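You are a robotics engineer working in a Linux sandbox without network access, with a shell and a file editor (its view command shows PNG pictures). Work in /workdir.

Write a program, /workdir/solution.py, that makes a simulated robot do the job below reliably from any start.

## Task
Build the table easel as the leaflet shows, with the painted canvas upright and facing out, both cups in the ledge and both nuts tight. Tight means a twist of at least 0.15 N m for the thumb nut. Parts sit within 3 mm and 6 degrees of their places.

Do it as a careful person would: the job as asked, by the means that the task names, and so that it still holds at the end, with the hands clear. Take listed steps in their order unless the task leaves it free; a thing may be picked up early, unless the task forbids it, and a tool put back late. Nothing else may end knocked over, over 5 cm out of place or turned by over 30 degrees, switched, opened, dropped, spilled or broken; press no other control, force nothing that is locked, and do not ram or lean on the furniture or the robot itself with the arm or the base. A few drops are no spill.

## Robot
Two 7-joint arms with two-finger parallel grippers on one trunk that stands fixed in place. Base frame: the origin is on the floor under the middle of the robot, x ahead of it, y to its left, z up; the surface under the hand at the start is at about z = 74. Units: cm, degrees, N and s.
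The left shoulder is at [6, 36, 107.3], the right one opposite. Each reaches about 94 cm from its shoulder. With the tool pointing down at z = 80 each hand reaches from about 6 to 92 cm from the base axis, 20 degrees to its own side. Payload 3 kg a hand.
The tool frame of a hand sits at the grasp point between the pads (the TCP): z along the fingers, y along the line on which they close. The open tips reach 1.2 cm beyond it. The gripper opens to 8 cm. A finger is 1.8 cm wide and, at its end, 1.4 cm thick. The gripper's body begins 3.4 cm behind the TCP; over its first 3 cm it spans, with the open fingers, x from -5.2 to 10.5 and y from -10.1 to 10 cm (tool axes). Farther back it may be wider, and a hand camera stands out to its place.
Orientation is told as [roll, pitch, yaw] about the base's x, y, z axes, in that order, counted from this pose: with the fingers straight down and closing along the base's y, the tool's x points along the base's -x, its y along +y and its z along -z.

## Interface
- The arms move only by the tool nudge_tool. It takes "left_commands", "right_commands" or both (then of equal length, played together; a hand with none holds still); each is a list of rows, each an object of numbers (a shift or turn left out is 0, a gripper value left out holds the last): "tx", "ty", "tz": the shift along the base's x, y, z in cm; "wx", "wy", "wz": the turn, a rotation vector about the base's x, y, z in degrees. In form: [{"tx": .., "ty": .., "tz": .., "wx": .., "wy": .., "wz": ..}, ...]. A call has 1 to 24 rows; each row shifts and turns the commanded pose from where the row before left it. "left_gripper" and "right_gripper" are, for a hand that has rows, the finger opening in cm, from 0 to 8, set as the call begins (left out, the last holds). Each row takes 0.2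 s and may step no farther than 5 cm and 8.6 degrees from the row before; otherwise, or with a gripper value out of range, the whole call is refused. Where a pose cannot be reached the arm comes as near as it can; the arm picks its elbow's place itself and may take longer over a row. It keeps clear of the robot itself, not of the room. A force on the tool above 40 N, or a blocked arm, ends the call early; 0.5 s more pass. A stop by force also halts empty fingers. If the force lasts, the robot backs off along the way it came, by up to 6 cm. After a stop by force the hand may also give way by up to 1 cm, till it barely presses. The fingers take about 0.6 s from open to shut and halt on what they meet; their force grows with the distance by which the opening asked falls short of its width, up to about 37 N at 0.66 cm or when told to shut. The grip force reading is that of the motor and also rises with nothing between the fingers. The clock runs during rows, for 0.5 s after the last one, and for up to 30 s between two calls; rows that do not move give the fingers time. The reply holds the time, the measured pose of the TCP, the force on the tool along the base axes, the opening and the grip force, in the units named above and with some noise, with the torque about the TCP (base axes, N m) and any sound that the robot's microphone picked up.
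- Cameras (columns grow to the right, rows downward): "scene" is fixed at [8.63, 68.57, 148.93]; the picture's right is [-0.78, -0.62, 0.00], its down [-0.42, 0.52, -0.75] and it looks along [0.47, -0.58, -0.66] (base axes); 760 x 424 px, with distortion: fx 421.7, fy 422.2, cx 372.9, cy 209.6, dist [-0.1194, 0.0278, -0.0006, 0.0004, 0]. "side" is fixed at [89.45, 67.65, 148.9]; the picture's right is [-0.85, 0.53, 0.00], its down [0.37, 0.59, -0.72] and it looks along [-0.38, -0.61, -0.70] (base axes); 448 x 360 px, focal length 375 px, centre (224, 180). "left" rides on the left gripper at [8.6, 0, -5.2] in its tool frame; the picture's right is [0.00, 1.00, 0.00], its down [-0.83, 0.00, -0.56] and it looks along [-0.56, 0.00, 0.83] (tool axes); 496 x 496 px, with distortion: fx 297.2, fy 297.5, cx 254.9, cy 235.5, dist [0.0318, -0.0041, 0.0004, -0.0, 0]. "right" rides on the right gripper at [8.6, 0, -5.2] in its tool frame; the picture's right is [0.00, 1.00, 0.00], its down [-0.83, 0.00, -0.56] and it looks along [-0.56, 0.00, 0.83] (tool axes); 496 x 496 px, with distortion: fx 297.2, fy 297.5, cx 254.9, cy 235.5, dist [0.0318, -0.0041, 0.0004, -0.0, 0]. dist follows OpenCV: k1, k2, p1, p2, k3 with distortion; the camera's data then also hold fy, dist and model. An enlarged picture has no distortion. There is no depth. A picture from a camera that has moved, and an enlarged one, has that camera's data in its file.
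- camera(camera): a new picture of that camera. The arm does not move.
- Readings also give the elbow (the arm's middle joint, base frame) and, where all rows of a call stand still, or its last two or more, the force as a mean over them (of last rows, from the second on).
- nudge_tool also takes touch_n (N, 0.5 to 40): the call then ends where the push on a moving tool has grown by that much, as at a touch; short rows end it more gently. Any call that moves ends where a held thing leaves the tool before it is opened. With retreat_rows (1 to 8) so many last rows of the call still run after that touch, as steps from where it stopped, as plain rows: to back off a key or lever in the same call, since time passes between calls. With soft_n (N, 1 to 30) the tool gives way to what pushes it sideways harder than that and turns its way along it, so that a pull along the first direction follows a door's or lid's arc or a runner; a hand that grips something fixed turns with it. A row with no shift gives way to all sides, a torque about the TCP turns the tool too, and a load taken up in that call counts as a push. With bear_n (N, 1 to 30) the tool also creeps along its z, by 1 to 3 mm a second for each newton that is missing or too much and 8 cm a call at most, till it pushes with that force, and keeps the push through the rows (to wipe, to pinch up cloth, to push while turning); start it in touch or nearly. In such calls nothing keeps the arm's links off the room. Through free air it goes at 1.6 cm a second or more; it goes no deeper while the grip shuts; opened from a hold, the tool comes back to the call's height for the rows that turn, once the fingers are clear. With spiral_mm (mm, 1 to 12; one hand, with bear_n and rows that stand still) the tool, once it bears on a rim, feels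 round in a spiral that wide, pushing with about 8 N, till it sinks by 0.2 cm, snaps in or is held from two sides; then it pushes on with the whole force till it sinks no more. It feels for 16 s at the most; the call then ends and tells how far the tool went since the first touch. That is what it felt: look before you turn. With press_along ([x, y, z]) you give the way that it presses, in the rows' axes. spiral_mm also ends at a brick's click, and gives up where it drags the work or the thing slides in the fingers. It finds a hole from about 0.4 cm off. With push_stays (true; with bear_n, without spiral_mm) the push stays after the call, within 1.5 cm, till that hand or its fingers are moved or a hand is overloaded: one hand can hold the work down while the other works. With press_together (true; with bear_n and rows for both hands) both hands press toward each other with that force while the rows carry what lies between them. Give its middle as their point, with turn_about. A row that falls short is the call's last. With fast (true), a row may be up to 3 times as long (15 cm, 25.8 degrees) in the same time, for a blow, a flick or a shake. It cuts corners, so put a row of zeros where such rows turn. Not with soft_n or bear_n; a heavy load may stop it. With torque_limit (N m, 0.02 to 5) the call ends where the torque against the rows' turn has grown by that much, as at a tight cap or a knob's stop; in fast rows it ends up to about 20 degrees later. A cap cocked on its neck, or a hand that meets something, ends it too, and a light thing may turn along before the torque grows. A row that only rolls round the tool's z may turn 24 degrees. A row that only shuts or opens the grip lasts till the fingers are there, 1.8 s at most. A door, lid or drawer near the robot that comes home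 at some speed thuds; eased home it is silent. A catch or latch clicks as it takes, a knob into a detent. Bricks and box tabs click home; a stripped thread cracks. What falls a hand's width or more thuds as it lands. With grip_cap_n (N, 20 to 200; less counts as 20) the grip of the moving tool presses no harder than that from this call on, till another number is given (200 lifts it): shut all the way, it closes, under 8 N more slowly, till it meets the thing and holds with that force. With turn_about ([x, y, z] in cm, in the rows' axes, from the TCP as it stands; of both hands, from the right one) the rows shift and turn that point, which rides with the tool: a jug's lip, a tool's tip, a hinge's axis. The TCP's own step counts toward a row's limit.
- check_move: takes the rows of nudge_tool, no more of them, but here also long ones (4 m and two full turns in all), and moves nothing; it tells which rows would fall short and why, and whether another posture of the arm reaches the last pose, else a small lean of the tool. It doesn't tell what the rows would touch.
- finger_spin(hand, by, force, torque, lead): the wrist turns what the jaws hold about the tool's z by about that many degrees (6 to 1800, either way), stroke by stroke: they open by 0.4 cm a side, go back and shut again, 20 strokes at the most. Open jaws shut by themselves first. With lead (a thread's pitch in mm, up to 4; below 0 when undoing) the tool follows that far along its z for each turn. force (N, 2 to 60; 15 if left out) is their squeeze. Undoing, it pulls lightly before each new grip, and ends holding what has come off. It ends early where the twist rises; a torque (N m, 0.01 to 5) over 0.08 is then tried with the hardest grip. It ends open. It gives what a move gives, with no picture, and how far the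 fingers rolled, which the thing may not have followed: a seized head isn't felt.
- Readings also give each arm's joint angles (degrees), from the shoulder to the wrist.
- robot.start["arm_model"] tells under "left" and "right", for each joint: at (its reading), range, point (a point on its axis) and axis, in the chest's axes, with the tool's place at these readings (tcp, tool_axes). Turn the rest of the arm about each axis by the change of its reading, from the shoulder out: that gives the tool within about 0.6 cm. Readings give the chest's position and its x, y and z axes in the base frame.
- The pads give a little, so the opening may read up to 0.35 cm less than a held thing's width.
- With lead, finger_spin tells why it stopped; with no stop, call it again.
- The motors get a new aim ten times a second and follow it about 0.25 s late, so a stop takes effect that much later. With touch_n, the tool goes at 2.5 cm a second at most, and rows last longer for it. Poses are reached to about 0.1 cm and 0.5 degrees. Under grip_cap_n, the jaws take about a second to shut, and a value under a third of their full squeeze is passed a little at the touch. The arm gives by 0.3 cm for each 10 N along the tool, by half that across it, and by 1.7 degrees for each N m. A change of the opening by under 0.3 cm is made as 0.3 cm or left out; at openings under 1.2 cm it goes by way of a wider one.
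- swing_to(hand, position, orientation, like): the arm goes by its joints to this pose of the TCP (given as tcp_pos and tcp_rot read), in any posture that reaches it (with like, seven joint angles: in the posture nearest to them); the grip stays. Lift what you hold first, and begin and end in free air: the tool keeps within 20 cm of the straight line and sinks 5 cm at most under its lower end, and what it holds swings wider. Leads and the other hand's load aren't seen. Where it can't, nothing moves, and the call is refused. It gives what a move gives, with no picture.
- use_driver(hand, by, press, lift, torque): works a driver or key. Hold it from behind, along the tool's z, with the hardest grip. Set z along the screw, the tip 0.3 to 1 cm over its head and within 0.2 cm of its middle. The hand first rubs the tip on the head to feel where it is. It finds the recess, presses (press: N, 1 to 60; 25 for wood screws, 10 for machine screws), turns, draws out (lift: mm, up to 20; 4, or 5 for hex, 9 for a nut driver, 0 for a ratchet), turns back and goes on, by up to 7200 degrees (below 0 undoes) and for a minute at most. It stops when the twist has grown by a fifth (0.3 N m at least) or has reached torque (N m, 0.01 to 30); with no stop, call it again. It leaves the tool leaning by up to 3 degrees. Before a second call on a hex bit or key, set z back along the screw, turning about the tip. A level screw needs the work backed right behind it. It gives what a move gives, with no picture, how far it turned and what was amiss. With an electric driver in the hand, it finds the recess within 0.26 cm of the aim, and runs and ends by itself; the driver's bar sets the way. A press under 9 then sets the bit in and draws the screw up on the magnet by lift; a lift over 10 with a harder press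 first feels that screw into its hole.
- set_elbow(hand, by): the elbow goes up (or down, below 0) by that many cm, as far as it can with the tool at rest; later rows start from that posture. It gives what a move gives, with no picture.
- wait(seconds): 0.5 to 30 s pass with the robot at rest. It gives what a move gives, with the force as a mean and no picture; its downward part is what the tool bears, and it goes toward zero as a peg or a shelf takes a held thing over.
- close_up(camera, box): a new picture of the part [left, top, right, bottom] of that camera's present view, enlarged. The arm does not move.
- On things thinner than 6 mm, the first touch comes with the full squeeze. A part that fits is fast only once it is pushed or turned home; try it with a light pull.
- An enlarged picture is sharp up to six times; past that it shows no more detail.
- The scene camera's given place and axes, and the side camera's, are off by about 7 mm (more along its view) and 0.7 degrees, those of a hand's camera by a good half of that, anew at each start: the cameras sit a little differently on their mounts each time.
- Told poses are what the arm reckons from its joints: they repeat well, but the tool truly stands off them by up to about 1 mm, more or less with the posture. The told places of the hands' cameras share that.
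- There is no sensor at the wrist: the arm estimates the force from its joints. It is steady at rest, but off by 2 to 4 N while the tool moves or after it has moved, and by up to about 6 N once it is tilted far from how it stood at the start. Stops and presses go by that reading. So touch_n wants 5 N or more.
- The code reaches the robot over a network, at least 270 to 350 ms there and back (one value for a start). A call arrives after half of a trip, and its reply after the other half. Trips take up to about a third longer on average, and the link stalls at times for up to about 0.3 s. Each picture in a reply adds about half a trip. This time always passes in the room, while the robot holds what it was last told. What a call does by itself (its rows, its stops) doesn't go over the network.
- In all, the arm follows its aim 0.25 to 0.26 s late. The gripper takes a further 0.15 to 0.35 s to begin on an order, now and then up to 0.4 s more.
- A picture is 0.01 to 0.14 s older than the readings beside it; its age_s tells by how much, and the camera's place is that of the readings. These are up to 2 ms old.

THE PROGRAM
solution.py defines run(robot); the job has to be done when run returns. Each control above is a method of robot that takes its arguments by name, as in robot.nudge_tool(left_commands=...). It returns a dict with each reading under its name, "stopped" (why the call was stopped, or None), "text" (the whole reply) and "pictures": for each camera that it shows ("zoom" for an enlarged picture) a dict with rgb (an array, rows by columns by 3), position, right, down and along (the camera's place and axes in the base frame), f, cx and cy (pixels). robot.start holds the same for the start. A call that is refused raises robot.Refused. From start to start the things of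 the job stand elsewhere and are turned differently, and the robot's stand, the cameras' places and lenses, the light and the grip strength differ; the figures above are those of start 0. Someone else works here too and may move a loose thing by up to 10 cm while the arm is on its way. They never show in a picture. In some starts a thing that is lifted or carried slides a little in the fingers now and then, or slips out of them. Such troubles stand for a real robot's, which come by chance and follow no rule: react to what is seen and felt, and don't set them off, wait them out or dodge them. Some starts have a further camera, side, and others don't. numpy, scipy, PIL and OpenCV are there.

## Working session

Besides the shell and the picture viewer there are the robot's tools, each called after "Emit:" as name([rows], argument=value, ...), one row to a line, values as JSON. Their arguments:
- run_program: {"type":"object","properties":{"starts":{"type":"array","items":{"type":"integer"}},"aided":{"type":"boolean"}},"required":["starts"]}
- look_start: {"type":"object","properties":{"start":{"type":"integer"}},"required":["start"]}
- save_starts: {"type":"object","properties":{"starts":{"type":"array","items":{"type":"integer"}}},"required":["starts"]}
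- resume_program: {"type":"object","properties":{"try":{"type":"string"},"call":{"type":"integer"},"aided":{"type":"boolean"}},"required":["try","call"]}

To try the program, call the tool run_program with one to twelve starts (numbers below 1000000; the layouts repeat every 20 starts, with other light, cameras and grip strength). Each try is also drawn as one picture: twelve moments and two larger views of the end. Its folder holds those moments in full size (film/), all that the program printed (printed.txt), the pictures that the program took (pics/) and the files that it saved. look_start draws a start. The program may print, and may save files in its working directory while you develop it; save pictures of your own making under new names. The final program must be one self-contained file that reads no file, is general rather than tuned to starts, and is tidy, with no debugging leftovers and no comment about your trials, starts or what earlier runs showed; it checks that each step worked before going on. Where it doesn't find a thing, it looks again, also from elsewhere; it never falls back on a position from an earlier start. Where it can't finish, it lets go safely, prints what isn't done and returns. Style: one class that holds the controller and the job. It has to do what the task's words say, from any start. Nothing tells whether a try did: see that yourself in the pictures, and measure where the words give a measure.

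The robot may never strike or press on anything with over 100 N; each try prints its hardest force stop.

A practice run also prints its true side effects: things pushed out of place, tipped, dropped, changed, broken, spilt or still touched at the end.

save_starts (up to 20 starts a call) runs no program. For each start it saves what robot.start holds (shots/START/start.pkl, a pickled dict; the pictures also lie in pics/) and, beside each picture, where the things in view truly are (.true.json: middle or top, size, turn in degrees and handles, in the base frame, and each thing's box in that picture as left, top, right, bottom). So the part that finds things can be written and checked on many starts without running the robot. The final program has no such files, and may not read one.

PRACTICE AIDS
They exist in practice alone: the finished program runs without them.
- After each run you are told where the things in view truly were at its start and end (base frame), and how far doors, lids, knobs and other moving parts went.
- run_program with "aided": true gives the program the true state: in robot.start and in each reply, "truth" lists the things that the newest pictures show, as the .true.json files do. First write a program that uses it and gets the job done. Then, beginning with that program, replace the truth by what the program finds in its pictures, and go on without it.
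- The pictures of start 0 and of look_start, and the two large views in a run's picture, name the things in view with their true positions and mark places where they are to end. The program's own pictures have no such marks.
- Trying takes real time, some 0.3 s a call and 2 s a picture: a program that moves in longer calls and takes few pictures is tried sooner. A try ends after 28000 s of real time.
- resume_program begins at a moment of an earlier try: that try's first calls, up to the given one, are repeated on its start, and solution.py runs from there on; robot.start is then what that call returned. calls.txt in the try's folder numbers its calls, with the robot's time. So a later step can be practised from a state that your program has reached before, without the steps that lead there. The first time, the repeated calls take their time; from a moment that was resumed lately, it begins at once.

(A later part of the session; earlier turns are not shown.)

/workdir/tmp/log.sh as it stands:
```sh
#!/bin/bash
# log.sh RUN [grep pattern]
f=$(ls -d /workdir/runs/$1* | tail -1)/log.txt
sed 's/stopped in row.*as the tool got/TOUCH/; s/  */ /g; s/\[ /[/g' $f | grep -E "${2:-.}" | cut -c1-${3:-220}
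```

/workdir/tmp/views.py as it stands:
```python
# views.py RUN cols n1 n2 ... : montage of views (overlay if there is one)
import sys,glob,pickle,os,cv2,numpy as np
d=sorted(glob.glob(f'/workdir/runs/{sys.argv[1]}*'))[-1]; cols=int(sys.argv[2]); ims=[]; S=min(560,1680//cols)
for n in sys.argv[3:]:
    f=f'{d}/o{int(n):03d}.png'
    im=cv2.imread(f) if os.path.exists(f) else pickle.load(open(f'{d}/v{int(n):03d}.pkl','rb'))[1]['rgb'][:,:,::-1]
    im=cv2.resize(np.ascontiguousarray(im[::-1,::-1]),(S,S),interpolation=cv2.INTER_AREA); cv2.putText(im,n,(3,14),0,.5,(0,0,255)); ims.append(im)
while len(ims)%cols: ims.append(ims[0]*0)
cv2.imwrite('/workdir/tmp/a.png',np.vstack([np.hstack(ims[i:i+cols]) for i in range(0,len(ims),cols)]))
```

```bash
cd /workdir/tmp && ./log.sh 043_start167 . 200; ls ../runs/043_start167/v*.pkl | sed 's/.*v//; s/.pkl//' | tr '\n' ' '; python3 views.py 043_start167 4 $(ls ../runs/043_start167/v*.pkl | sed 's/.*v//; s/.pkl//' | tr '\n' ' ')
```

```text
[541] take ledge left at [66.8 54.1 76.5] z [0.3 -0.73 -0.62] x [0.23 -0.57 0.79]
[546] fit ledge@None v546 sup [0.99] n=144 d [0.04 0.01 0.07] [-0.1 -0. -0. ]
[546] fit ledge@None v546 sup [0.99] n=144 d [-0. 0. 0.] [-0. 0. -0.]
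[548] fit ledge@None v548 sup [0.99 0.97] n=272 d [-0.02 0.01 -0.01] [-0.1 0.1 -0. ]
[548] fit ledge@None v548 sup [0.99 0.97] n=272 d [-0. 0. -0.] [-0. 0. -0.]
[550] nudge_tool left {'touch_n': 8} -> None F [-1.9, -0.8, -1.4] at [66.76 54.19 76.6 ] op 7.2
[553] fit ledge@left v553 sup [0.97] n=104 d [-0.38 -0.08 0.28] [0. -3.2 0. ]
[556] fit ledge@left v556 sup [0.98] n=114 d [-0.31 0. 0.19] [-0. -2.2 -0. ]
[557] fit easel@None v557 sup [0.81] n=46 d [-0.02 0.02 0. ] [-0. -0. -0.1]
[557] fit easel@None v557 sup [0.81] n=46 d [-0.02 0.02 0. ] [-0. -0. -0.1]
[557] fit upright@base v557 sup [0.61] n=44 d [-0.01 -0.09 0.01] [0.2 -0.1 -0.2]
[557] fit upright@base v557 sup [0.7] n=48 d [-0.06 -0.07 -0.04] [-0. -0.2 -0.4]
[559] fit ledge@left v559 sup [0.98] n=115 d [-0.04 -0. 0.03] [-0. -0.3 -0. ]
[560] fit easel@None v560 sup [0.82 0.91] n=73 d [-0. -0.01 0. ] [-0. -0. 0.]
[560] fit easel@None v560 sup [0.81 0.91] n=73 d [-0. -0.01 0. ] [-0. -0. 0.]
[560] fit upright@base v560 sup [0.61 0.62] n=79 d [-0.01 -0.07 -0. ] [0.2 -0.2 -0.1]
[560] fit upright@base v560 sup [0.71 0.59] n=77 d [-0.07 -0.1 -0.05] [-0.1 -0.2 -0.6]
[562] fit easel@None v562 sup [0.81 0.91 0.94] n=88 d [0.01 0.01 -0. ] [-0. -0. 0.]
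[562] fit upright@base v562 sup [0.61 0.62 0. ] n=79 d [-0.01 -0.08 0. ] [0.2 -0.2 -0.1]
[562] fit upright@base v562 sup [0.71 0.6 0. ] n=79 d [-0.05 -0.09 -0.04] [-0.1 -0.2 -0.6]
[565] shortfall 18.87
[566] nudge_tool left {'touch_n': 6} -> None F [-1.3, -3.6, -2.3] at [52.29 29.01 99.06] op 5.58
[567] fit ledge@left v567 sup [0.99] n=120 d [-0.1 0. 0.06] [-0. -0.6 -0.1]
[568] nudge_tool left {'touch_n': 6} -> None F [-2.2, -1.9, -1.0] at [52.32 29. 95.98] op 5.58
[569] fit ledge@left v569 sup [0.94] n=79 d [-0.02 0. 0.01] [0. 0. 0.]
[570] nudge_tool left {'touch_n': 6} -> None F [-1.6, -0.1, -1.9] at [52.26 29.02 93.04] op 5.58
[571] fit ledge@left v571 sup [0.96] n=93 d [-0.02 0.01 0.02] [-0.1 -0.1 -0.1]
[572] nudge_tool left {'touch_n': 6} -> None F [-1.8, -1.1, -1.7] at [52.24 29.04 90.06] op 5.58
[573] fit ledge@left v573 sup [0.97] n=85 d [-0.01 -0. 0. ] [0.1 -0.1 0.2]
[574] nudge_tool left {'touch_n': 6} -> None F [-1.2, -1.9, -3.1] at [52.43 29. 87.08] op 5.58
[575] fit ledge@left v575 sup [1.] n=57 d [-0. -0. 0.] [0. 0. -0.]
[576] nudge_tool left {'touch_n': 6} -> None F [-1.6, -3.5, -1.0] at [52.3 28.98 84.07] op 5.58
[577] fit ledge@left v577 sup [1.] n=72 d [-0.02 0. 0.01] [-0. -0.2 0. ]
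[578] nudge_tool left {'touch_n': 6} -> None F [-0.7, -0.8, -2.4] at [52.33 29.04 83.18] op 5.58
[579] fit ledge@left v579 sup [1.] n=68 d [0. -0. -0.] [0. 0. 0.]
[579] shortfall 0.08
[582] fit easel@None v582 sup [0.87] n=72 d [-0.01 0.02 -0. ] [-0. -0. 0.1]
[582] fit easel@None v582 sup [0.87] n=73 d [-0.01 0.02 -0. ] [-0. -0. 0.1]
[582] fit ledge@base v582 sup [0.99] n=123 d [-0.03 -0.11 -0.01] [-0.1 -0.2 -0.3]
[582] fit ledge@base v582 sup [0.99] n=123 d [0. -0. -0.] [-0. -0. -0.]
[582] shortfall 0.01
[582] inspect ledge [-0.03 -0.11 -0.01] [-0.1 -0.2 -0.3]
[582] == 8 cpu 6
[582] free_hands
FINISHED
546 548 553 556 557 559 560 562 567 569 571 573 575 577 579 582 
```

View /workdir/tmp/a.png

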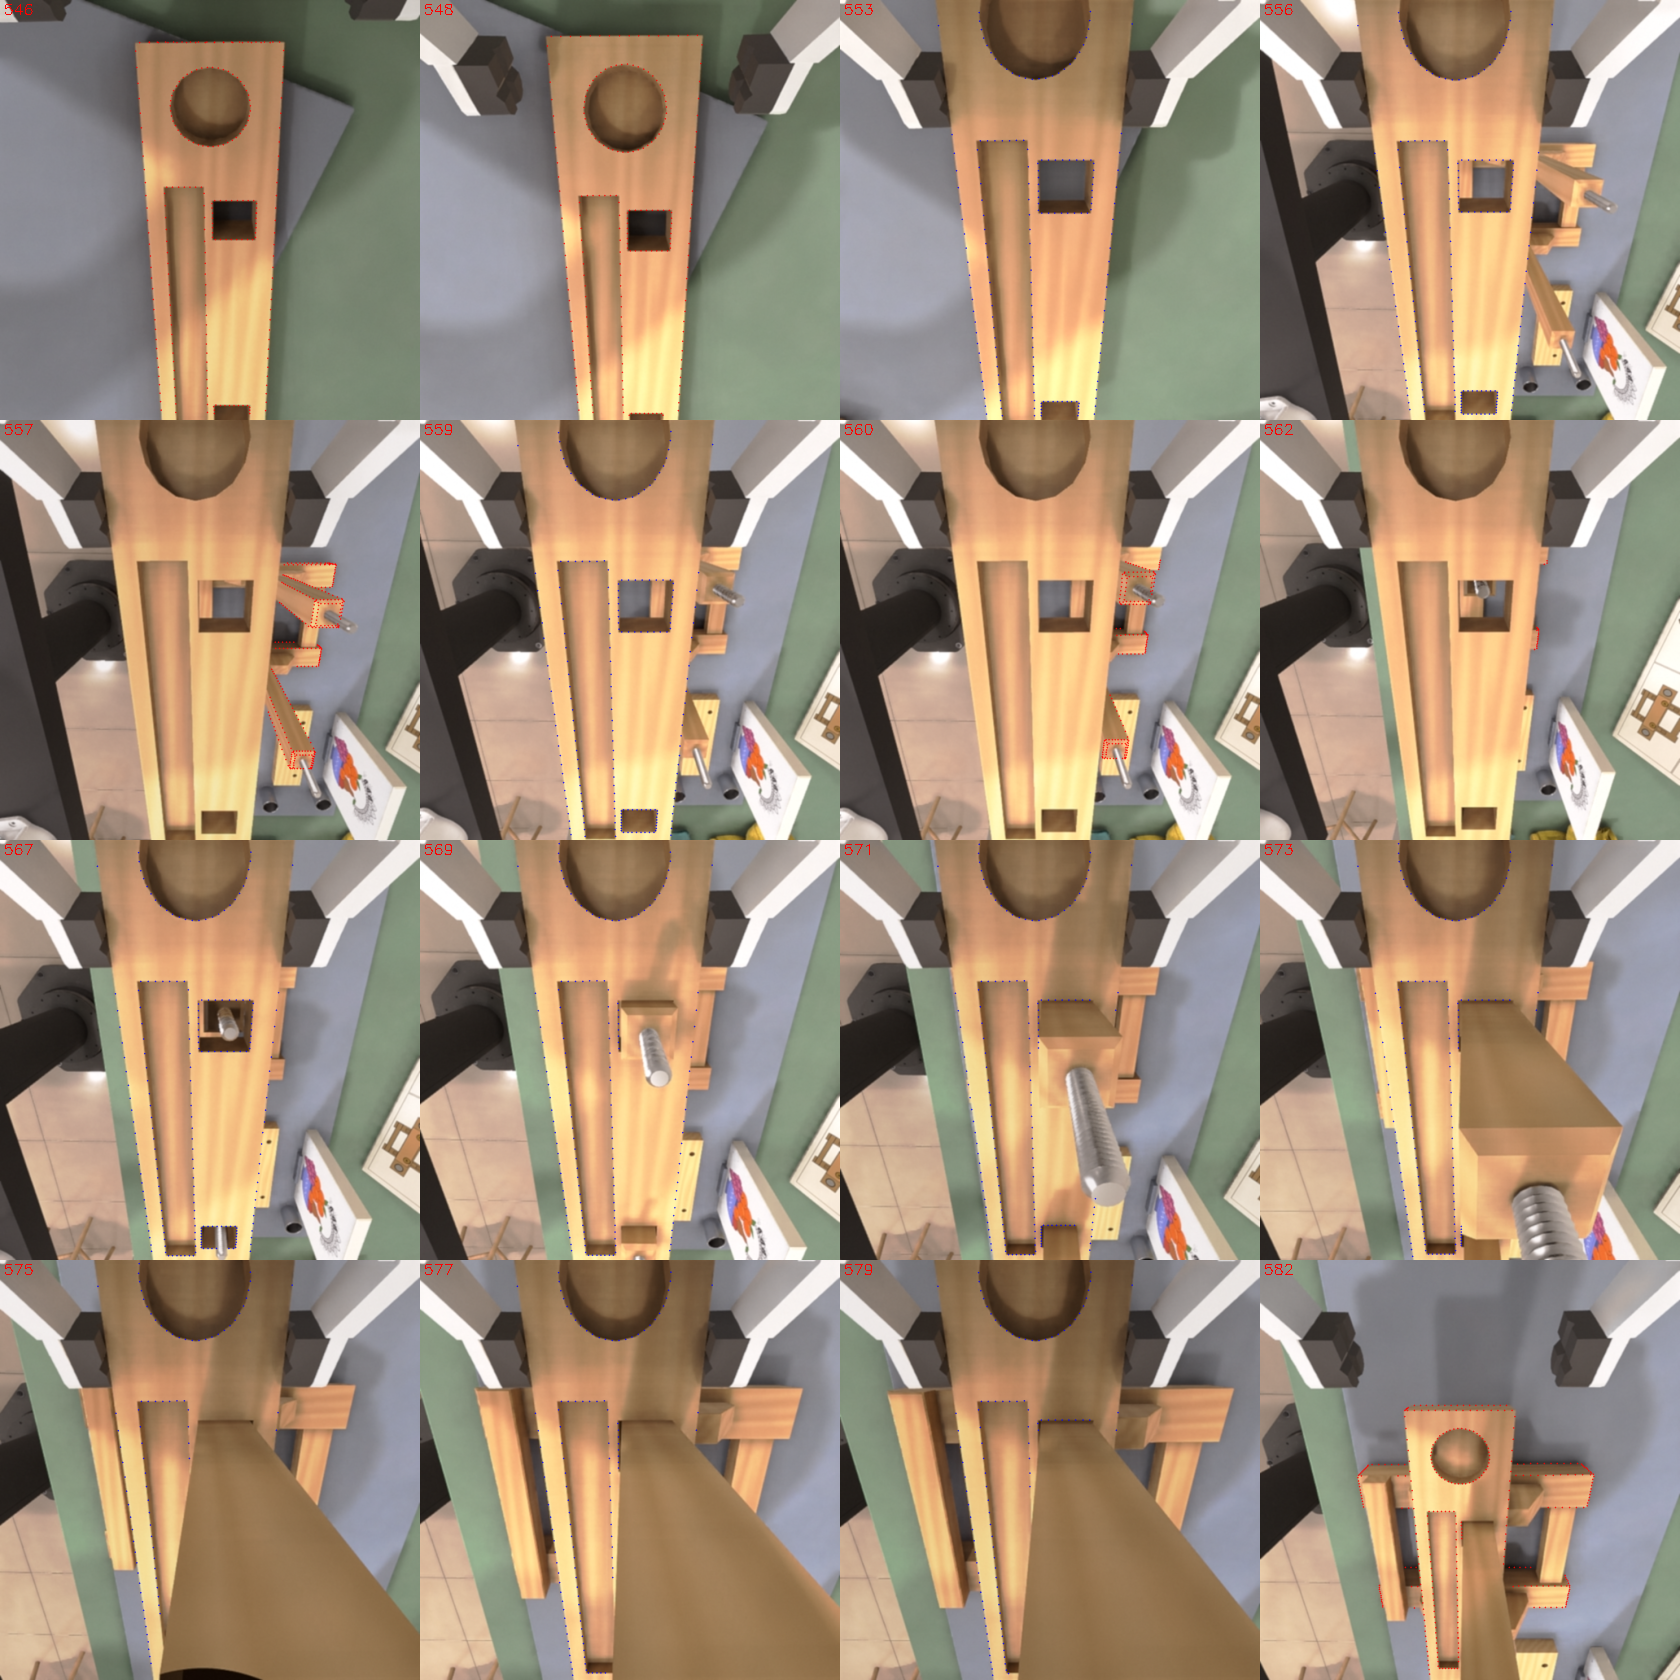

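```bash
cd /workdir && nproc && cat tmp/simk.py | head -70 && echo '{"verbose":1,"tries":6}' > tmp/dev.json
```

```text
2
# simk.py step seed layouts : planner test of one step, earlier ones taken as done
from sim import *
def upto(L,k):
    b=load(L); b.base.place=b.site()
    for t in b.loose_in(WORK_SPACE,b.site(),('cup','nut')): t.place=next(b.free_places(t,t.place[:3,3]))
    for kind,seat in STEPS[:k]:
        t=b.loose(kind)[0]; t.carrier='base'; t.place=t.seat=seat
    for h in HANDS: b.set_tool(h,pose((58,58*SIDE[h],112),20*SIDE[h]*Z)@TOOL_DOWN); b.readings[h+'_joint angles']=b.posture(h,b.tool(h))
    return b
if __name__=='__main__':
    k,seed=int(sys.argv[1]),int(sys.argv[2]); kind,seat=STEPS[k]
    for L in map(int,sys.argv[3:]):
        b=upto(L,k); rng=np.random.default_rng(seed*100+L); t0=time.process_time()
        if seed: disturb(b,rng,b.loose(kind)[0],seed%2)
        th=b.loose(kind)[0]; at=apply(th.place,th.shape.middle).round(), th.place[2,:3].round()
        costs=[[round(b.way_to_seat(th,h,g,seat,{})[0],2) for g in th.shape.grasps] for h in HANDS]
        try: b.do_step(kind,seat)
        except RuntimeError as e: b.note('!!',e)
        print(L,*at,np.array(costs).ravel(),'%.0fs'%(time.process_time()-t0),' '.join(b.notes),file=sys.stdout,flush=True)
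```

```bash
cd /workdir/tmp && export OMP_NUM_THREADS=1 && (for s in 1 3; do python3 simk.py 7 $s $(seq 0 19); done > simk7.txt 2>&1 &) ; echo started
```

```text
started
```

Emit:
run_program(starts=[225,195,183,191,156,207,244,250,249,253,254,257])

```text
start 225: the program ran to its end; ended at 1930 s after 816 calls; force stops 0; side effects: none; picture: runs/044_start225/film.png
truly, at the start (base frame, cm): easel base middle [44.7, 21.7, 76.2], turned -88.0 degrees; front stretcher middle [39.7, 43.5, 75.8], turned -88.0 degrees; upright middle [29.9, 46.8, 75.8], turned -165.0 degrees; corner brace middle [32.3, 7.3, 75.6], turned -110.0 degrees; corner brace middle [32.6, -0.4, 75.6], turned -110.0 degrees; upright middle [34.9, 46.9, 75.8], turned -165.0 degrees; corner brace middle [32.8, -8.1, 75.6], turned -110.0 degrees; corner brace middle [33.1, -15.8, 75.6], turned -110.0 degrees; canvas ledge middle [57.0, 51.0, 75.8], turned 56.0 degrees; painted canvas middle [54.8, 0.0, 82.4], turned -88.0 degrees; clamp rail middle [46.6, 0.2, 75.8], turned -88.0 degrees; dipper cup middle [53.3, -10.9, 76.6], turned -77.0 degrees; dipper cup middle [41.3, -14.9, 76.6], turned 35.0 degrees; thumb nut middle [39.3, 8.0, 75.5], turned 92.0 degrees; thumb nut middle [40.4, -1.0, 75.5], turned -112.0 degrees; yellow t-shirt middle [65.7, -35.4, 76.8], its own corners (two of the hem, then the upper outer ends) [[72.0, -37.2, 74.2], [69.1, -28.5, 74.2], [66.1, -25.8, 74.1], [70.1, -43.6, 74.1]], the middle of its top edge [55.7, -33.3, 74.2], 20% lying open
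truly, at the end (base frame, cm): easel base middle [47.0, 24.6, 76.2], turned -87.0 degrees; front stretcher middle [39.4, 24.2, 77.8], turned -87.0 degrees; upright middle [46.7, 30.5, 88.0], turned -1.0 degrees; corner brace middle [50.5, 18.7, 79.0], turned -86.0 degrees; corner brace middle [49.9, 30.7, 79.0], turned -88.0 degrees; upright middle [47.3, 18.6, 88.0], turned 180.0 degrees; corner brace middle [43.6, 30.4, 79.0], turned 93.0 degrees; corner brace middle [44.2, 18.4, 79.0], turned 93.0 degrees; canvas ledge middle [46.0, 24.5, 82.4], turned -87.0 degrees; painted canvas middle [44.9, 24.4, 90.2], turned -87.0 degrees; clamp rail middle [45.8, 24.6, 98.0], turned -87.0 degrees; dipper cup middle [46.6, 13.6, 84.0], turned -152.0 degrees; dipper cup middle [45.4, 35.4, 84.0], turned -179.0 degrees; thumb nut middle [47.3, 18.6, 99.5], turned 6.0 degrees; thumb nut middle [46.6, 30.5, 99.5], turned 143.0 degrees; yellow petal middle [56.2, -77.0, 74.8], turned 8.0 degrees
[816] FINISHED

start 195: the program ran to its end; ended at 1846 s after 777 calls; force stops 0; side effects: none; picture: runs/044_start195/film.png
truly, at the start (base frame, cm): easel base middle [68.5, 6.6, 76.1], turned -172.0 degrees; front stretcher middle [54.9, 28.5, 75.8], turned -89.0 degrees; upright middle [45.1, 31.8, 75.8], turned -166.0 degrees; corner brace middle [47.2, -7.7, 75.6], turned -112.0 degrees; corner brace middle [47.3, -15.4, 75.6], turned -112.0 degrees; upright middle [50.1, 31.9, 75.8], turned -166.0 degrees; corner brace middle [47.5, -23.1, 75.6], turned -112.0 degrees; corner brace middle [47.7, -30.8, 75.6], turned -112.0 degrees; canvas ledge middle [65.6, 32.7, 75.8], turned -77.0 degrees; painted canvas middle [69.6, -15.3, 82.4],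 turned -89.0 degrees; clamp rail middle [61.4, -14.9, 75.8], turned -89.0 degrees; dipper cup middle [62.8, -33.8, 76.6], turned 10.0 degrees; dipper cup middle [53.5, -39.0, 75.5], turned -3.0 degrees; thumb nut middle [49.0, 3.2, 75.5], turned 158.0 degrees; thumb nut middle [54.3, -13.1, 75.5], turned 91.0 degrees; long grey parts board middle [57.7, 6.5, 75.0], turned -89.0 degrees
truly, at the end (base frame, cm): easel base middle [53.0, 9.5, 76.2], turned -89.0 degrees; front stretcher middle [45.3, 9.4, 77.8], turned 91.0 degrees; upright middle [53.1, 3.5, 88.0], turned 87.0 degrees; corner brace middle [56.1, 15.6, 79.0], turned -89.0 degrees; corner brace middle [56.3, 3.6, 79.0], turned -89.0 degrees; upright middle [52.8, 15.5, 88.0], turned -3.0 degrees; corner brace middle [49.7, 15.5, 79.0], turned 91.0 degrees; corner brace middle [49.9, 3.4, 79.0], turned 91.0 degrees; canvas ledge middle [52.0, 9.5, 82.4], turned -89.0 degrees; painted canvas middle [50.8, 9.4, 90.2], turned -89.0 degrees; clamp rail middle [51.7, 9.5, 98.0], turned -89.0 degrees; dipper cup middle [52.1, -1.5, 84.0], turned -70.0 degrees; dipper cup middle [51.7, 20.5, 84.0], turned -139.0 degrees; thumb nut middle [53.0, 3.5, 99.5], turned 9.0 degrees; thumb nut middle [52.8, 15.5, 99.5], turned 106.0 degrees; folded white t-shirt middle [53.7, -52.0, 77.1], turned -89.0 degrees
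[777] FINISHED

start 183: the program ran to its end; ended at 1774 s after 785 calls; force stops 0; side effects: none; picture: runs/044_start183/film.png
truly, at the start (base frame, cm): easel base middle [57.8, 8.9, 76.1], turned -92.0 degrees; front stretcher middle [45.1, 29.7, 75.8], turned -91.0 degrees; upright middle [35.4, 33.5, 75.8], turned -165.0 degrees; corner brace middle [35.7, -6.1, 75.6], turned -114.0 degrees; corner brace middle [35.5, -13.8, 75.6], turned -114.0 degrees; upright middle [40.4, 33.4, 75.8], turned -165.0 degrees; corner brace middle [35.3, -21.5, 75.6], turned -114.0 degrees; corner brace middle [35.1, -29.2, 75.6], turned -114.0 degrees; canvas ledge middle [53.9, 33.0, 75.8], turned -91.0 degrees; painted canvas middle [57.7, -14.6, 82.4], turned -91.0 degrees; clamp rail middle [49.6, -13.9, 75.8], turned -91.0 degrees; dipper cup middle [35.3, 1.1, 76.6], turned -85.0 degrees; dipper cup middle [40.7, -37.5, 75.5], turned -4.0 degrees; thumb nut middle [41.8, -3.8, 75.5], turned -147.0 degrees; thumb nut middle [41.9, -14.5, 75.5], turned -78.0 degrees; long grey parts board middle [46.8, 7.7, 75.0], turned -91.0 degrees
truly, at the end (base frame, cm): easel base middle [51.3, 10.5, 76.2], turned -92.0 degrees; front stretcher middle [43.7, 10.7, 77.8], turned 88.0 degrees; upright middle [51.1, 4.5, 88.0], turned -95.0 degrees; corner brace middle [54.7, 16.4, 79.0], turned -92.0 degrees; corner brace middle [54.4, 4.4, 79.0], turned -91.0 degrees; upright middle [51.4, 16.5, 88.0], turned 174.0 degrees; corner brace middle [48.3, 16.6, 79.0], turned 89.0 degrees; corner brace middle [48.0, 4.6, 79.0], turned 88.0 degrees; canvas ledge middle [50.3, 10.5, 82.4], turned -92.0 degrees; painted canvas middle [49.1, 10.5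, 90.2], turned -91.0 degrees; clamp rail middle [50.0, 10.6, 98.0], turned -91.0 degrees; dipper cup middle [50.0, -0.4, 84.0], turned -83.0 degrees; dipper cup middle [50.6, 21.5, 84.0], turned -38.0 degrees; thumb nut middle [51.4, 16.5, 99.5], turned -19.0 degrees; thumb nut middle [51.1, 4.5, 99.5], turned 12.0 degrees; folded white t-shirt middle [43.7, -52.0, 77.1], turned -89.0 degrees
[785] FINISHED

start 191: the program ran to its end; ended at 1948 s after 832 calls; force stops 0; side effects: none; picture: runs/044_start191/film.png
truly, at the start (base frame, cm): easel base middle [54.1, 23.1, 76.2], turned -94.0 degrees; front stretcher middle [45.1, 44.1, 75.8], turned -91.0 degrees; upright middle [35.4, 47.7, 75.8], turned -166.0 degrees; corner brace middle [36.3, 8.2, 75.6], turned -113.0 degrees; corner brace middle [36.3, 0.5, 75.6], turned -113.0 degrees; upright middle [40.4, 47.7, 75.8], turned -166.0 degrees; corner brace middle [36.2, -7.2, 75.6], turned -113.0 degrees; corner brace middle [36.1, -14.9, 75.6], turned -113.0 degrees; canvas ledge middle [55.2, 47.3, 75.8], turned -91.0 degrees; painted canvas middle [58.5, 0.0, 82.4], turned -91.0 degrees; clamp rail middle [50.3, 0.6, 75.8], turned -91.0 degrees; dipper cup middle [56.0, -15.2, 76.6], turned -66.0 degrees; dipper cup middle [66.9, 10.9, 75.5], turned -90.0 degrees; thumb nut middle [43.3, 8.6, 75.5], turned 89.0 degrees; thumb nut middle [43.2, 2.6, 75.5], turned 89.0 degrees; long grey parts board middle [47.2, 22.1, 75.0], turned -91.0 degrees
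truly, at the end (base frame, cm): easel base middle [51.7, 25.1, 76.2], turned -91.0 degrees; front stretcher middle [44.0, 25.2, 77.8], turned 89.0 degrees; upright middle [51.6, 19.1, 88.0], turned 175.0 degrees; corner brace middle [54.8, 19.0, 79.0], turned -90.0 degrees; corner brace middle [55.0, 31.0, 79.0], turned -91.0 degrees; upright middle [51.8, 31.1, 88.0], turned 175.0 degrees; corner brace middle [48.6, 31.1, 79.0], turned 89.0 degrees; corner brace middle [48.4, 19.1, 79.0], turned 89.0 degrees; canvas ledge middle [50.7, 25.1, 82.4], turned -91.0 degrees; painted canvas middle [49.5, 25.1, 90.2], turned -90.0 degrees; clamp rail middle [50.4, 25.1, 98.0], turned -90.0 degrees; dipper cup middle [50.5, 14.0, 84.0], turned -131.0 degrees; dipper cup middle [50.8, 36.0, 84.0], turned 143.0 degrees; thumb nut middle [51.7, 31.1, 99.5], turned 161.0 degrees; thumb nut middle [51.6, 19.1, 99.5], turned 126.0 degrees; yellow petal middle [61.2, -77.0, 74.8], turned 8.0 degrees
[127] Trouble: the left hand was stopped (stopped in row 5 (left hand): the held thing left the tool).
[660] Trouble: the left hand did not arrive (stopped in row 19 (left hand): the held thing left the tool).
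[832] FINISHED

start 156: the program ran to its end; ended at 1976 s after 823 calls; force stops 0; side effects: none; picture: runs/044_start156/film.png
truly, at the start (base frame, cm): easel base middle [53.4, 19.4, 76.2], turned -88.0 degrees; front stretcher middle [48.2, 41.2, 75.8], turned -88.0 degrees; upright middle [38.4, 44.3, 75.8], turned -157.0 degrees; corner brace middle [41.2, 4.9, 75.6], turned -108.0 degrees; corner brace middle [41.5, -2.8, 75.6], turned -108.0 degrees; upright middle [43.4, 44.5, 75.8], turned -157.0 degrees; corner brace middle [41.8, -10.5, 75.6], turned -108.0 degrees; corner brace middle [42.1, -18.2, 75.6], turned -108.0 degrees; canvas ledge middle [66.7, 46.3, 75.7], turned 110.0 degrees; painted canvas middle [63.8, -2.2, 82.4], turned -88.0 degrees; clamp rail middle [55.6, -2.1, 75.8], turned -88.0 degrees; dipper cup middle [39.9, 20.5, 76.6], turned -135.0 degrees; dipper cup middle [56.4, -16.4, 76.6], turned 41.0 degrees; thumb nut middle [48.1, 5.6, 75.5], turned 92.0 degrees; thumb nut middle [48.8, 1.2, 75.5], turned 65.0 degrees; long grey parts board middle [51.4, 19.3, 75.0], turned -88.0 degrees
truly, at the end (base frame, cm): easel base middle [52.0, 22.3, 76.2], turned -88.0 degrees; front stretcher middle [44.4, 22.0, 77.8], turned -88.0 degrees; upright middle [52.3, 16.3, 88.0], turned -180.0 degrees; corner brace middle [55.5, 16.4, 79.0], turned -88.0 degrees; corner brace middle [55.0, 28.4, 79.0], turned -88.0 degrees; upright middle [51.8, 28.3, 88.0], turned 179.0 degrees; corner brace middle [48.7, 28.2, 79.0], turned 92.0 degrees; corner brace middle [49.1, 16.2, 79.0], turned 92.0 degrees; canvas ledge middle [51.1, 22.3, 82.4], turned -87.0 degrees; painted canvas middle [49.9, 22.2,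 90.2], turned -87.0 degrees; clamp rail middle [50.9, 22.2, 98.0], turned -87.0 degrees; dipper cup middle [50.6, 33.2, 84.0], turned -44.0 degrees; dipper cup middle [51.6, 11.2, 84.0], turned -71.0 degrees; thumb nut middle [51.8, 28.3, 99.5], turned -136.0 degrees; thumb nut middle [52.3, 16.3, 99.5], turned -71.0 degrees; folded white t-shirt middle [48.7, -42.0, 77.1], turned -89.0 degrees
[262] Trouble: the left hand was stopped (stopped in row 5 (left hand): the held thing left the tool).
[823] FINISHED

start 207: the program ran to its end; ended at 1933 s after 792 calls; force stops 0; side effects: none; picture: runs/044_start207/film.png
truly, at the start (base frame, cm): easel base middle [47.9, 17.4, 76.1], turned -88.0 degrees; front stretcher middle [55.4, 38.7, 75.8], turned -89.0 degrees; upright middle [45.6, 42.0, 75.8], turned -33.0 degrees; corner brace middle [47.7, 2.5, 75.6], turned -105.0 degrees; corner brace middle [47.8, -5.2, 75.6], turned -105.0 degrees; upright middle [50.6, 42.1, 75.8], turned -33.0 degrees; corner brace middle [48.0, -12.9, 75.6], turned -105.0 degrees; corner brace middle [48.2, -20.6, 75.6], turned -105.0 degrees; canvas ledge middle [70.3, 45.7, 75.8], turned -68.0 degrees; painted canvas middle [70.1, -5.1, 82.4], turned -89.0 degrees; clamp rail middle [61.9, -4.7, 75.8], turned -89.0 degrees; dipper cup middle [58.9, -17.0, 76.6], turned -84.0 degrees; dipper cup middle [68.9, -16.2, 76.6], turned 25.0 degrees; thumb nut middle [54.6, 3.1, 75.5], turned 91.0 degrees; thumb nut middle [53.6, -4.9, 75.5], turned -3.0 degrees; folded white t-shirt middle [53.7, -42.0, 77.1], turned -89.0 degrees
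truly, at the end (base frame, cm): easel base middle [53.5, 19.7, 76.2], turned -89.0 degrees; front stretcher middle [45.9, 19.5, 77.8], turned -89.0 degrees; upright middle [53.7, 13.7, 88.0], turned -92.0 degrees; corner brace middle [56.8, 13.7, 79.0], turned -88.0 degrees; corner brace middle [56.6, 25.8, 79.0], turned -89.0 degrees; upright middle [53.4, 25.7, 88.0], turned 179.0 degrees; corner brace middle [50.5, 13.6, 79.0], turned 91.0 degrees; corner brace middle [50.2, 25.6, 79.0], turned 91.0 degrees; canvas ledge middle [52.5, 19.7, 82.4], turned -89.0 degrees; painted canvas middle [51.4, 19.6, 90.2], turned -88.0 degrees; clamp rail middle [52.3, 19.7, 98.0], turned -89.0 degrees; dipper cup middle [52.3, 30.7, 84.0], turned -153.0 degrees; dipper cup middle [52.7, 8.7, 84.0], turned -10.0 degrees; thumb nut middle [53.4, 25.7, 99.5], turned 72.0 degrees; thumb nut middle [53.7, 13.7, 99.5], turned -20.0 degrees; folded white t-shirt middle [53.7, -42.0, 77.1], turned -89.0 degrees
[792] FINISHED

start 244: the program ran to its end; ended at 2054 s after 907 calls; force stops 0; side effects: none; picture: runs/044_start244/film.png
truly, at the start (base frame, cm): easel base middle [62.9, 17.9, 76.2], turned 97.0 degrees; front stretcher middle [53.9, 36.6, 75.8], turned -90.0 degrees; upright middle [44.2, 40.2, 75.8], turned -163.0 degrees; corner brace middle [45.4, 0.6, 75.6], turned -112.0 degrees; corner brace middle [45.4, -7.1, 75.6], turned -112.0 degrees; upright middle [49.2, 40.1, 75.8], turned -163.0 degrees; corner brace middle [45.4, -14.8, 75.6], turned -112.0 degrees; corner brace middle [45.4, -22.5, 75.6], turned -112.0 degrees; canvas ledge middle [71.0, 42.7, 75.8], turned 28.0 degrees; painted canvas middle [67.6, -7.4, 82.4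], turned -90.0 degrees; clamp rail middle [59.4, -6.9, 75.8], turned -90.0 degrees; dipper cup middle [56.3, -25.3, 76.6], turned -121.0 degrees; dipper cup middle [43.5, 9.7, 76.6], turned -46.0 degrees; thumb nut middle [54.5, 4.1, 75.5], turned -86.0 degrees; thumb nut middle [50.7, -5.5, 75.5], turned -155.0 degrees; long grey parts board middle [56.2, 14.6, 75.0], turned -90.0 degrees
truly, at the end (base frame, cm): easel base middle [52.1, 17.7, 76.2], turned -90.0 degrees; front stretcher middle [44.4, 17.8, 77.8], turned 90.0 degrees; upright middle [52.1, 23.7, 88.0], turned 85.0 degrees; corner brace middle [55.2, 11.7, 79.0], turned -90.0 degrees; corner brace middle [55.3, 23.7, 79.0], turned -91.0 degrees; upright middle [52.0, 11.7, 88.0], turned -4.0 degrees; corner brace middle [48.9, 23.8, 79.0], turned 89.0 degrees; corner brace middle [48.8, 11.7, 79.0], turned 89.0 degrees; canvas ledge middle [51.1, 17.7, 82.4], turned -90.0 degrees; painted canvas middle [49.9, 17.7, 90.2], turned -90.0 degrees; clamp rail middle [50.9, 17.8, 98.0], turned -90.0 degrees; dipper cup middle [50.9, 6.7, 84.0], turned 135.0 degrees; dipper cup middle [51.2, 28.7, 84.0], turned 8.0 degrees; thumb nut middle [52.0, 11.7, 99.5], turned 12.0 degrees; thumb nut middle [52.1, 23.7, 99.5], turned -84.0 degrees; folded white t-shirt middle [53.7, -47.0, 77.1], turned -89.0 degrees
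[199] Trouble: the left hand did not arrive (stopped in row 14 (left hand): the held thing left the tool).
[268] Trouble: the left hand did not arrive (stopped in row 9 (left hand): the held thing left the tool).
[907] FINISHED

start 250: the program ran to its end; ended at 1955 s after 820 calls; force stops 0; side effects: none; picture: runs/044_start250/film.png
truly, at the start (base frame, cm): easel base middle [60.1, 12.1, 76.2], turned -90.0 degrees; front stretcher middle [55.6, 34.0, 75.8], turned -90.0 degrees; upright middle [45.9, 37.5, 75.8], turned -155.0 degrees; corner brace middle [47.4, -2.0, 75.6], turned -110.0 degrees; corner brace middle [47.4, -9.7, 75.6], turned -110.0 degrees; upright middle [50.9, 37.5, 75.8], turned -155.0 degrees; corner brace middle [47.5, -17.4, 75.6], turned -110.0 degrees; corner brace middle [47.5, -25.1, 75.6], turned -110.0 degrees; canvas ledge middle [73.7, 39.2, 75.7], turned 65.0 degrees; painted canvas middle [69.7, -9.9, 82.4], turned -90.0 degrees; clamp rail middle [61.5, -9.4, 75.8], turned -90.0 degrees; dipper cup middle [75.9, 5.8, 75.7], turned 18.0 degrees; dipper cup middle [39.0, 8.6, 75.5], turned 93.0 degrees; thumb nut middle [47.6, 5.9, 75.5], turned -43.0 degrees; thumb nut middle [55.4, 0.4, 75.5], turned -7.0 degrees; folded white t-shirt middle [53.7, -47.0, 77.1], turned -89.0 degrees
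truly, at the end (base frame, cm): easel base middle [53.7, 15.0, 76.2], turned -90.0 degrees; front stretcher middle [46.0, 15.0, 77.8], turned 91.0 degrees; upright middle [53.6, 21.0, 88.0], turned 176.0 degrees; corner brace middle [56.8, 21.0, 79.0], turned -90.0 degrees; corner brace middle [56.8, 9.0, 79.0], turned -89.0 degrees; upright middle [53.7, 9.0, 88.0], turned -93.0 degrees; corner brace middle [50.5, 21.0, 79.0], turned 90.0 degrees; corner brace middle [50.6, 9.0, 79.0], turned 90.0 degrees; canvas ledge middle [52.7, 15.0, 82.4], turned -90.0 degrees; painted canvas middle [51.5, 15.0, 90.2], turned -90.0 degrees; clamp rail middle [52.4, 15.0, 98.0], turned -89.0 degrees; dipper cup middle [52.7, 4.0, 84.0], turned 62.0 degrees; dipper cup middle [52.6, 25.9, 84.0], turned 147.0 degrees; thumb nut middle [53.6, 20.9, 99.5], turned -150.0 degrees; thumb nut middle [53.7, 9.0, 99.5], turned 33.0 degrees; folded white t-shirt middle [53.7, -47.0, 77.1], turned -89.0 degrees
[820] FINISHED

start 249: the program ran to its end; ended at 2003 s after 824 calls; force stops 0; side effects: none; picture: runs/044_start249/film.png
truly, at the start (base frame, cm): easel base middle [52.2, 21.7, 76.2], turned -91.0 degrees; front stretcher middle [48.1, 43.7, 75.8], turned -91.0 degrees; upright middle [38.5, 47.3, 75.8], turned -164.0 degrees; corner brace middle [39.3, 7.8, 75.6], turned -112.0 degrees; corner brace middle [39.2, 0.1, 75.6], turned -112.0 degrees; upright middle [43.5, 47.3, 75.8], turned -164.0 degrees; corner brace middle [39.1, -7.6, 75.6], turned -112.0 degrees; corner brace middle [39.0, -15.3, 75.6], turned -112.0 degrees; canvas ledge middle [64.8, 52.1, 75.8], turned -129.0 degrees; painted canvas middle [61.4, -0.4, 82.4],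 turned -91.0 degrees; clamp rail middle [53.3, 0.1, 75.8], turned -91.0 degrees; dipper cup middle [57.8, -14.6, 76.6], turned -86.0 degrees; dipper cup middle [46.4, -5.4, 76.6], turned 70.0 degrees; thumb nut middle [47.9, 10.5, 75.5], turned 161.0 degrees; thumb nut middle [44.7, 0.9, 75.5], turned 13.0 degrees; long grey parts board middle [50.2, 21.7, 75.0], turned -91.0 degrees
truly, at the end (base frame, cm): easel base middle [52.2, 24.8, 76.2], turned -91.0 degrees; front stretcher middle [44.5, 25.0, 77.8], turned -91.0 degrees; upright middle [52.3, 30.8, 88.0], turned -95.0 degrees; corner brace middle [49.2, 30.9, 79.0], turned 89.0 degrees; corner brace middle [55.5, 30.8, 79.0], turned -91.0 degrees; upright middle [52.0, 18.9, 88.0], turned 175.0 degrees; corner brace middle [55.2, 18.7, 79.0], turned -91.0 degrees; corner brace middle [48.9, 18.9, 79.0], turned 89.0 degrees; canvas ledge middle [51.2, 24.9, 82.4], turned -91.0 degrees; painted canvas middle [50.0, 24.8, 90.2], turned -91.0 degrees; clamp rail middle [50.9, 24.9, 98.0], turned -91.0 degrees; dipper cup middle [50.9, 13.9, 84.0], turned 157.0 degrees; dipper cup middle [51.4, 35.8, 84.0], turned 164.0 degrees; thumb nut middle [52.3, 30.8, 99.5], turned 86.0 degrees; thumb nut middle [52.0, 18.9, 99.5], turned -123.0 degrees; dotted petal middle [56.2, -77.0, 74.9], turned -11.0 degrees
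[410] Trouble: the left hand was stopped (stopped in row 5 (left hand): the held thing left the tool).
[824] FINISHED

start 253: the program ran to its end; ended at 1965 s after 856 calls; force stops 0; side effects: none; picture: runs/044_start253/film.png
truly, at the start (base frame, cm): easel base middle [68.6, 21.3, 76.2], turned 13.0 degrees; front stretcher middle [56.9, 44.0, 75.8], turned -90.0 degrees; upright middle [47.2, 47.5, 75.8], turned -155.0 degrees; corner brace middle [48.4, 8.0, 75.6], turned -111.0 degrees; corner brace middle [48.4, 0.3, 75.6], turned -111.0 degrees; upright middle [52.2, 47.5, 75.8], turned -155.0 degrees; corner brace middle [48.4, -7.4, 75.6], turned -111.0 degrees; corner brace middle [48.4, -15.1, 75.6], turned -111.0 degrees; canvas ledge middle [65.1, 49.1, 75.8], turned -100.0 degrees; painted canvas middle [70.7, 0.0, 82.4], turned -90.0 degrees; clamp rail middle [62.5, 0.5, 75.8], turned -90.0 degrees; dipper cup middle [52.5, 25.6, 76.6], turned -153.0 degrees; dipper cup middle [56.2, -22.9, 75.5], turned -1.0 degrees; thumb nut middle [53.6, 0.9, 75.5], turned 60.0 degrees; thumb nut middle [48.8, 17.8, 75.5], turned 47.0 degrees; long grey parts board middle [59.2, 22.0, 75.0], turned -90.0 degrees
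truly, at the end (base frame, cm): easel base middle [54.9, 25.1, 76.2], turned -91.0 degrees; front stretcher middle [47.2, 25.2, 77.8], turned 89.0 degrees; upright middle [55.0, 31.1, 88.0], turned -94.0 degrees; corner brace middle [58.2, 31.0, 79.0], turned -91.0 degrees; corner brace middle [58.1, 19.0, 79.0], turned -90.0 degrees; upright middle [54.9, 19.1, 88.0], turned -94.0 degrees; corner brace middle [51.9, 31.1, 79.0], turned 89.0 degrees; corner brace middle [51.8, 19.1, 79.0], turned 90.0 degrees; canvas ledge middle [53.9, 25.1, 82.4], turned -90.0 degrees; painted canvas middle [52.8, 25.0, 90.2], turned -90.0 degrees; clamp rail middle [53.7, 25.0, 98.0], turned -90.0 degrees; dipper cup middle [53.9, 14.1, 84.0], turned 89.0 degrees; dipper cup middle [54.0, 36.0, 84.0], turned 6.0 degrees; thumb nut middle [54.9, 19.1, 99.5], turned 151.0 degrees; thumb nut middle [55.0, 31.1, 99.5], turned 142.0 degrees; folded white t-shirt middle [53.7, -36.9, 77.1], turned -89.0 degrees
[856] FINISHED

start 254: the program ran to its end; ended at 2555 s after 817 calls; force stops 0; side effects: none; picture: runs/044_start254/film.png
truly, at the start (base frame, cm): easel base middle [45.9, 12.1, 76.2], turned -92.0 degrees; front stretcher middle [42.3, 34.2, 75.8], turned -92.0 degrees; upright middle [32.8, 38.1, 75.8], turned -169.0 degrees; corner brace middle [32.7, -1.5, 75.6], turned -115.0 degrees; corner brace middle [32.4, -9.2, 75.6], turned -115.0 degrees; upright middle [37.8, 37.9, 75.8], turned -169.0 degrees; corner brace middle [32.1, -16.8, 75.6], turned -115.0 degrees; corner brace middle [31.9, -24.5, 75.6], turned -115.0 degrees; canvas ledge middle [59.7, 41.2, 75.8], turned 115.0 degrees; painted canvas middle [54.6, -10.2,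 82.4], turned -92.0 degrees; clamp rail middle [46.5, -9.4, 75.8], turned -92.0 degrees; dipper cup middle [55.7, -21.4, 76.6], turned 133.0 degrees; dipper cup middle [45.8, -22.5, 76.6], turned -55.0 degrees; thumb nut middle [45.8, 1.6, 75.5], turned -4.0 degrees; thumb nut middle [39.4, -7.2, 75.5], turned 88.0 degrees; long grey parts board middle [43.9, 12.2, 75.0], turned -92.0 degrees
truly, at the end (base frame, cm): easel base middle [48.5, 14.9, 76.2], turned -92.0 degrees; front stretcher middle [40.9, 15.2, 77.8], turned -92.0 degrees; upright middle [48.8, 20.9, 88.0], turned -6.0 degrees; corner brace middle [51.9, 20.7, 79.0], turned -92.0 degrees; corner brace middle [51.4, 8.8, 79.0], turned -93.0 degrees; upright middle [48.3, 8.9, 88.0], turned 176.0 degrees; corner brace middle [45.6, 21.0, 79.0], turned 88.0 degrees; corner brace middle [45.1, 9.0, 79.0], turned 88.0 degrees; canvas ledge middle [47.5, 15.0, 82.4], turned -92.0 degrees; painted canvas middle [46.4, 15.0, 90.2], turned -93.0 degrees; clamp rail middle [47.3, 15.1, 98.0], turned -92.0 degrees; dipper cup middle [47.1, 4.0, 84.0], turned 71.0 degrees; dipper cup middle [48.0, 25.9, 84.0], turned -94.0 degrees; thumb nut middle [48.3, 8.9, 99.5], turned -119.0 degrees; thumb nut middle [48.8, 20.9, 99.5], turned 23.0 degrees; yellow t-shirt middle [65.7, -45.4, 76.8], its own corners (two of the hem, then the upper outer ends) [[72.0, -47.2, 74.2], [69.1, -38.5, 74.2], [66.1, -35.8, 74.1], [70.1, -53.6, 74.1]], the middle of its top edge [55.7, -43.3, 74.2], 20% lying open
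[660] Trouble: the nut is not where it was expected.
[817] FINISHED

start 257: the program ran to its end; ended at 1962 s after 808 calls; force stops 0; side effects: none; picture: runs/044_start257/film.png
truly, at the start (base frame, cm): easel base middle [49.2, 12.4, 76.2], turned -92.0 degrees; front stretcher middle [45.8, 34.5, 75.8], turned -92.0 degrees; upright middle [36.2, 38.4, 75.8], turned -168.0 degrees; corner brace middle [35.9, -1.1, 75.6], turned -113.0 degrees; corner brace middle [35.6, -8.8, 75.6], turned -113.0 degrees; upright middle [41.2, 38.2, 75.8], turned -168.0 degrees; corner brace middle [35.3, -16.5, 75.6], turned -113.0 degrees; corner brace middle [35.0, -24.2, 75.6], turned -113.0 degrees; canvas ledge middle [64.2, 38.2, 75.7], turned -117.0 degrees; painted canvas middle [57.9, -10.0, 82.4], turned -92.0 degrees; clamp rail middle [49.7, -9.1, 75.8], turned -92.0 degrees; dipper cup middle [46.4, -28.0, 76.6], turned -27.0 degrees; dipper cup middle [42.3, -15.7, 76.6], turned 67.0 degrees; thumb nut middle [41.8, -2.1, 75.5], turned -33.0 degrees; thumb nut middle [42.7, -6.9, 75.5], turned 88.0 degrees; folded white t-shirt middle [43.7, -47.0, 77.1], turned -89.0 degrees
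truly, at the end (base frame, cm): easel base middle [51.8, 15.2, 76.2], turned -93.0 degrees; front stretcher middle [44.1, 15.6, 77.8], turned 87.0 degrees; upright middle [51.5, 9.2, 88.0], turned -96.0 degrees; corner brace middle [54.7, 9.1, 79.0], turned -92.0 degrees; corner brace middle [48.9, 21.4, 79.0], turned 88.0 degrees; upright middle [52.0, 21.2, 88.0], turned -96.0 degrees; corner brace middle [55.2, 21.1, 79.0], turned -93.0 degrees; corner brace middle [48.3, 9.3, 79.0], turned 87.0 degrees; canvas ledge middle [50.8, 15.3, 82.4], turned -93.0 degrees; painted canvas middle [49.6, 15.4, 90.2], turned -92.0 degrees; clamp rail middle [50.6, 15.3, 98.0], turned -93.0 degrees; dipper cup middle [51.3, 26.2, 84.0], turned -103.0 degrees; dipper cup middle [50.2, 4.3, 84.0], turned 38.0 degrees; thumb nut middle [52.0, 21.2, 99.5], turned -147.0 degrees; thumb nut middle [51.5, 9.3, 99.5], turned 40.0 degrees; folded white t-shirt middle [43.7, -47.0, 77.1], turned -89.0 degrees
[181] Trouble: the left hand did not arrive (stopped in row 4 (left hand): the held thing left the tool).
[599] Trouble: the left hand was stopped (stopped in row 5 (left hand): the held thing left the tool).
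[808] FINISHED
```

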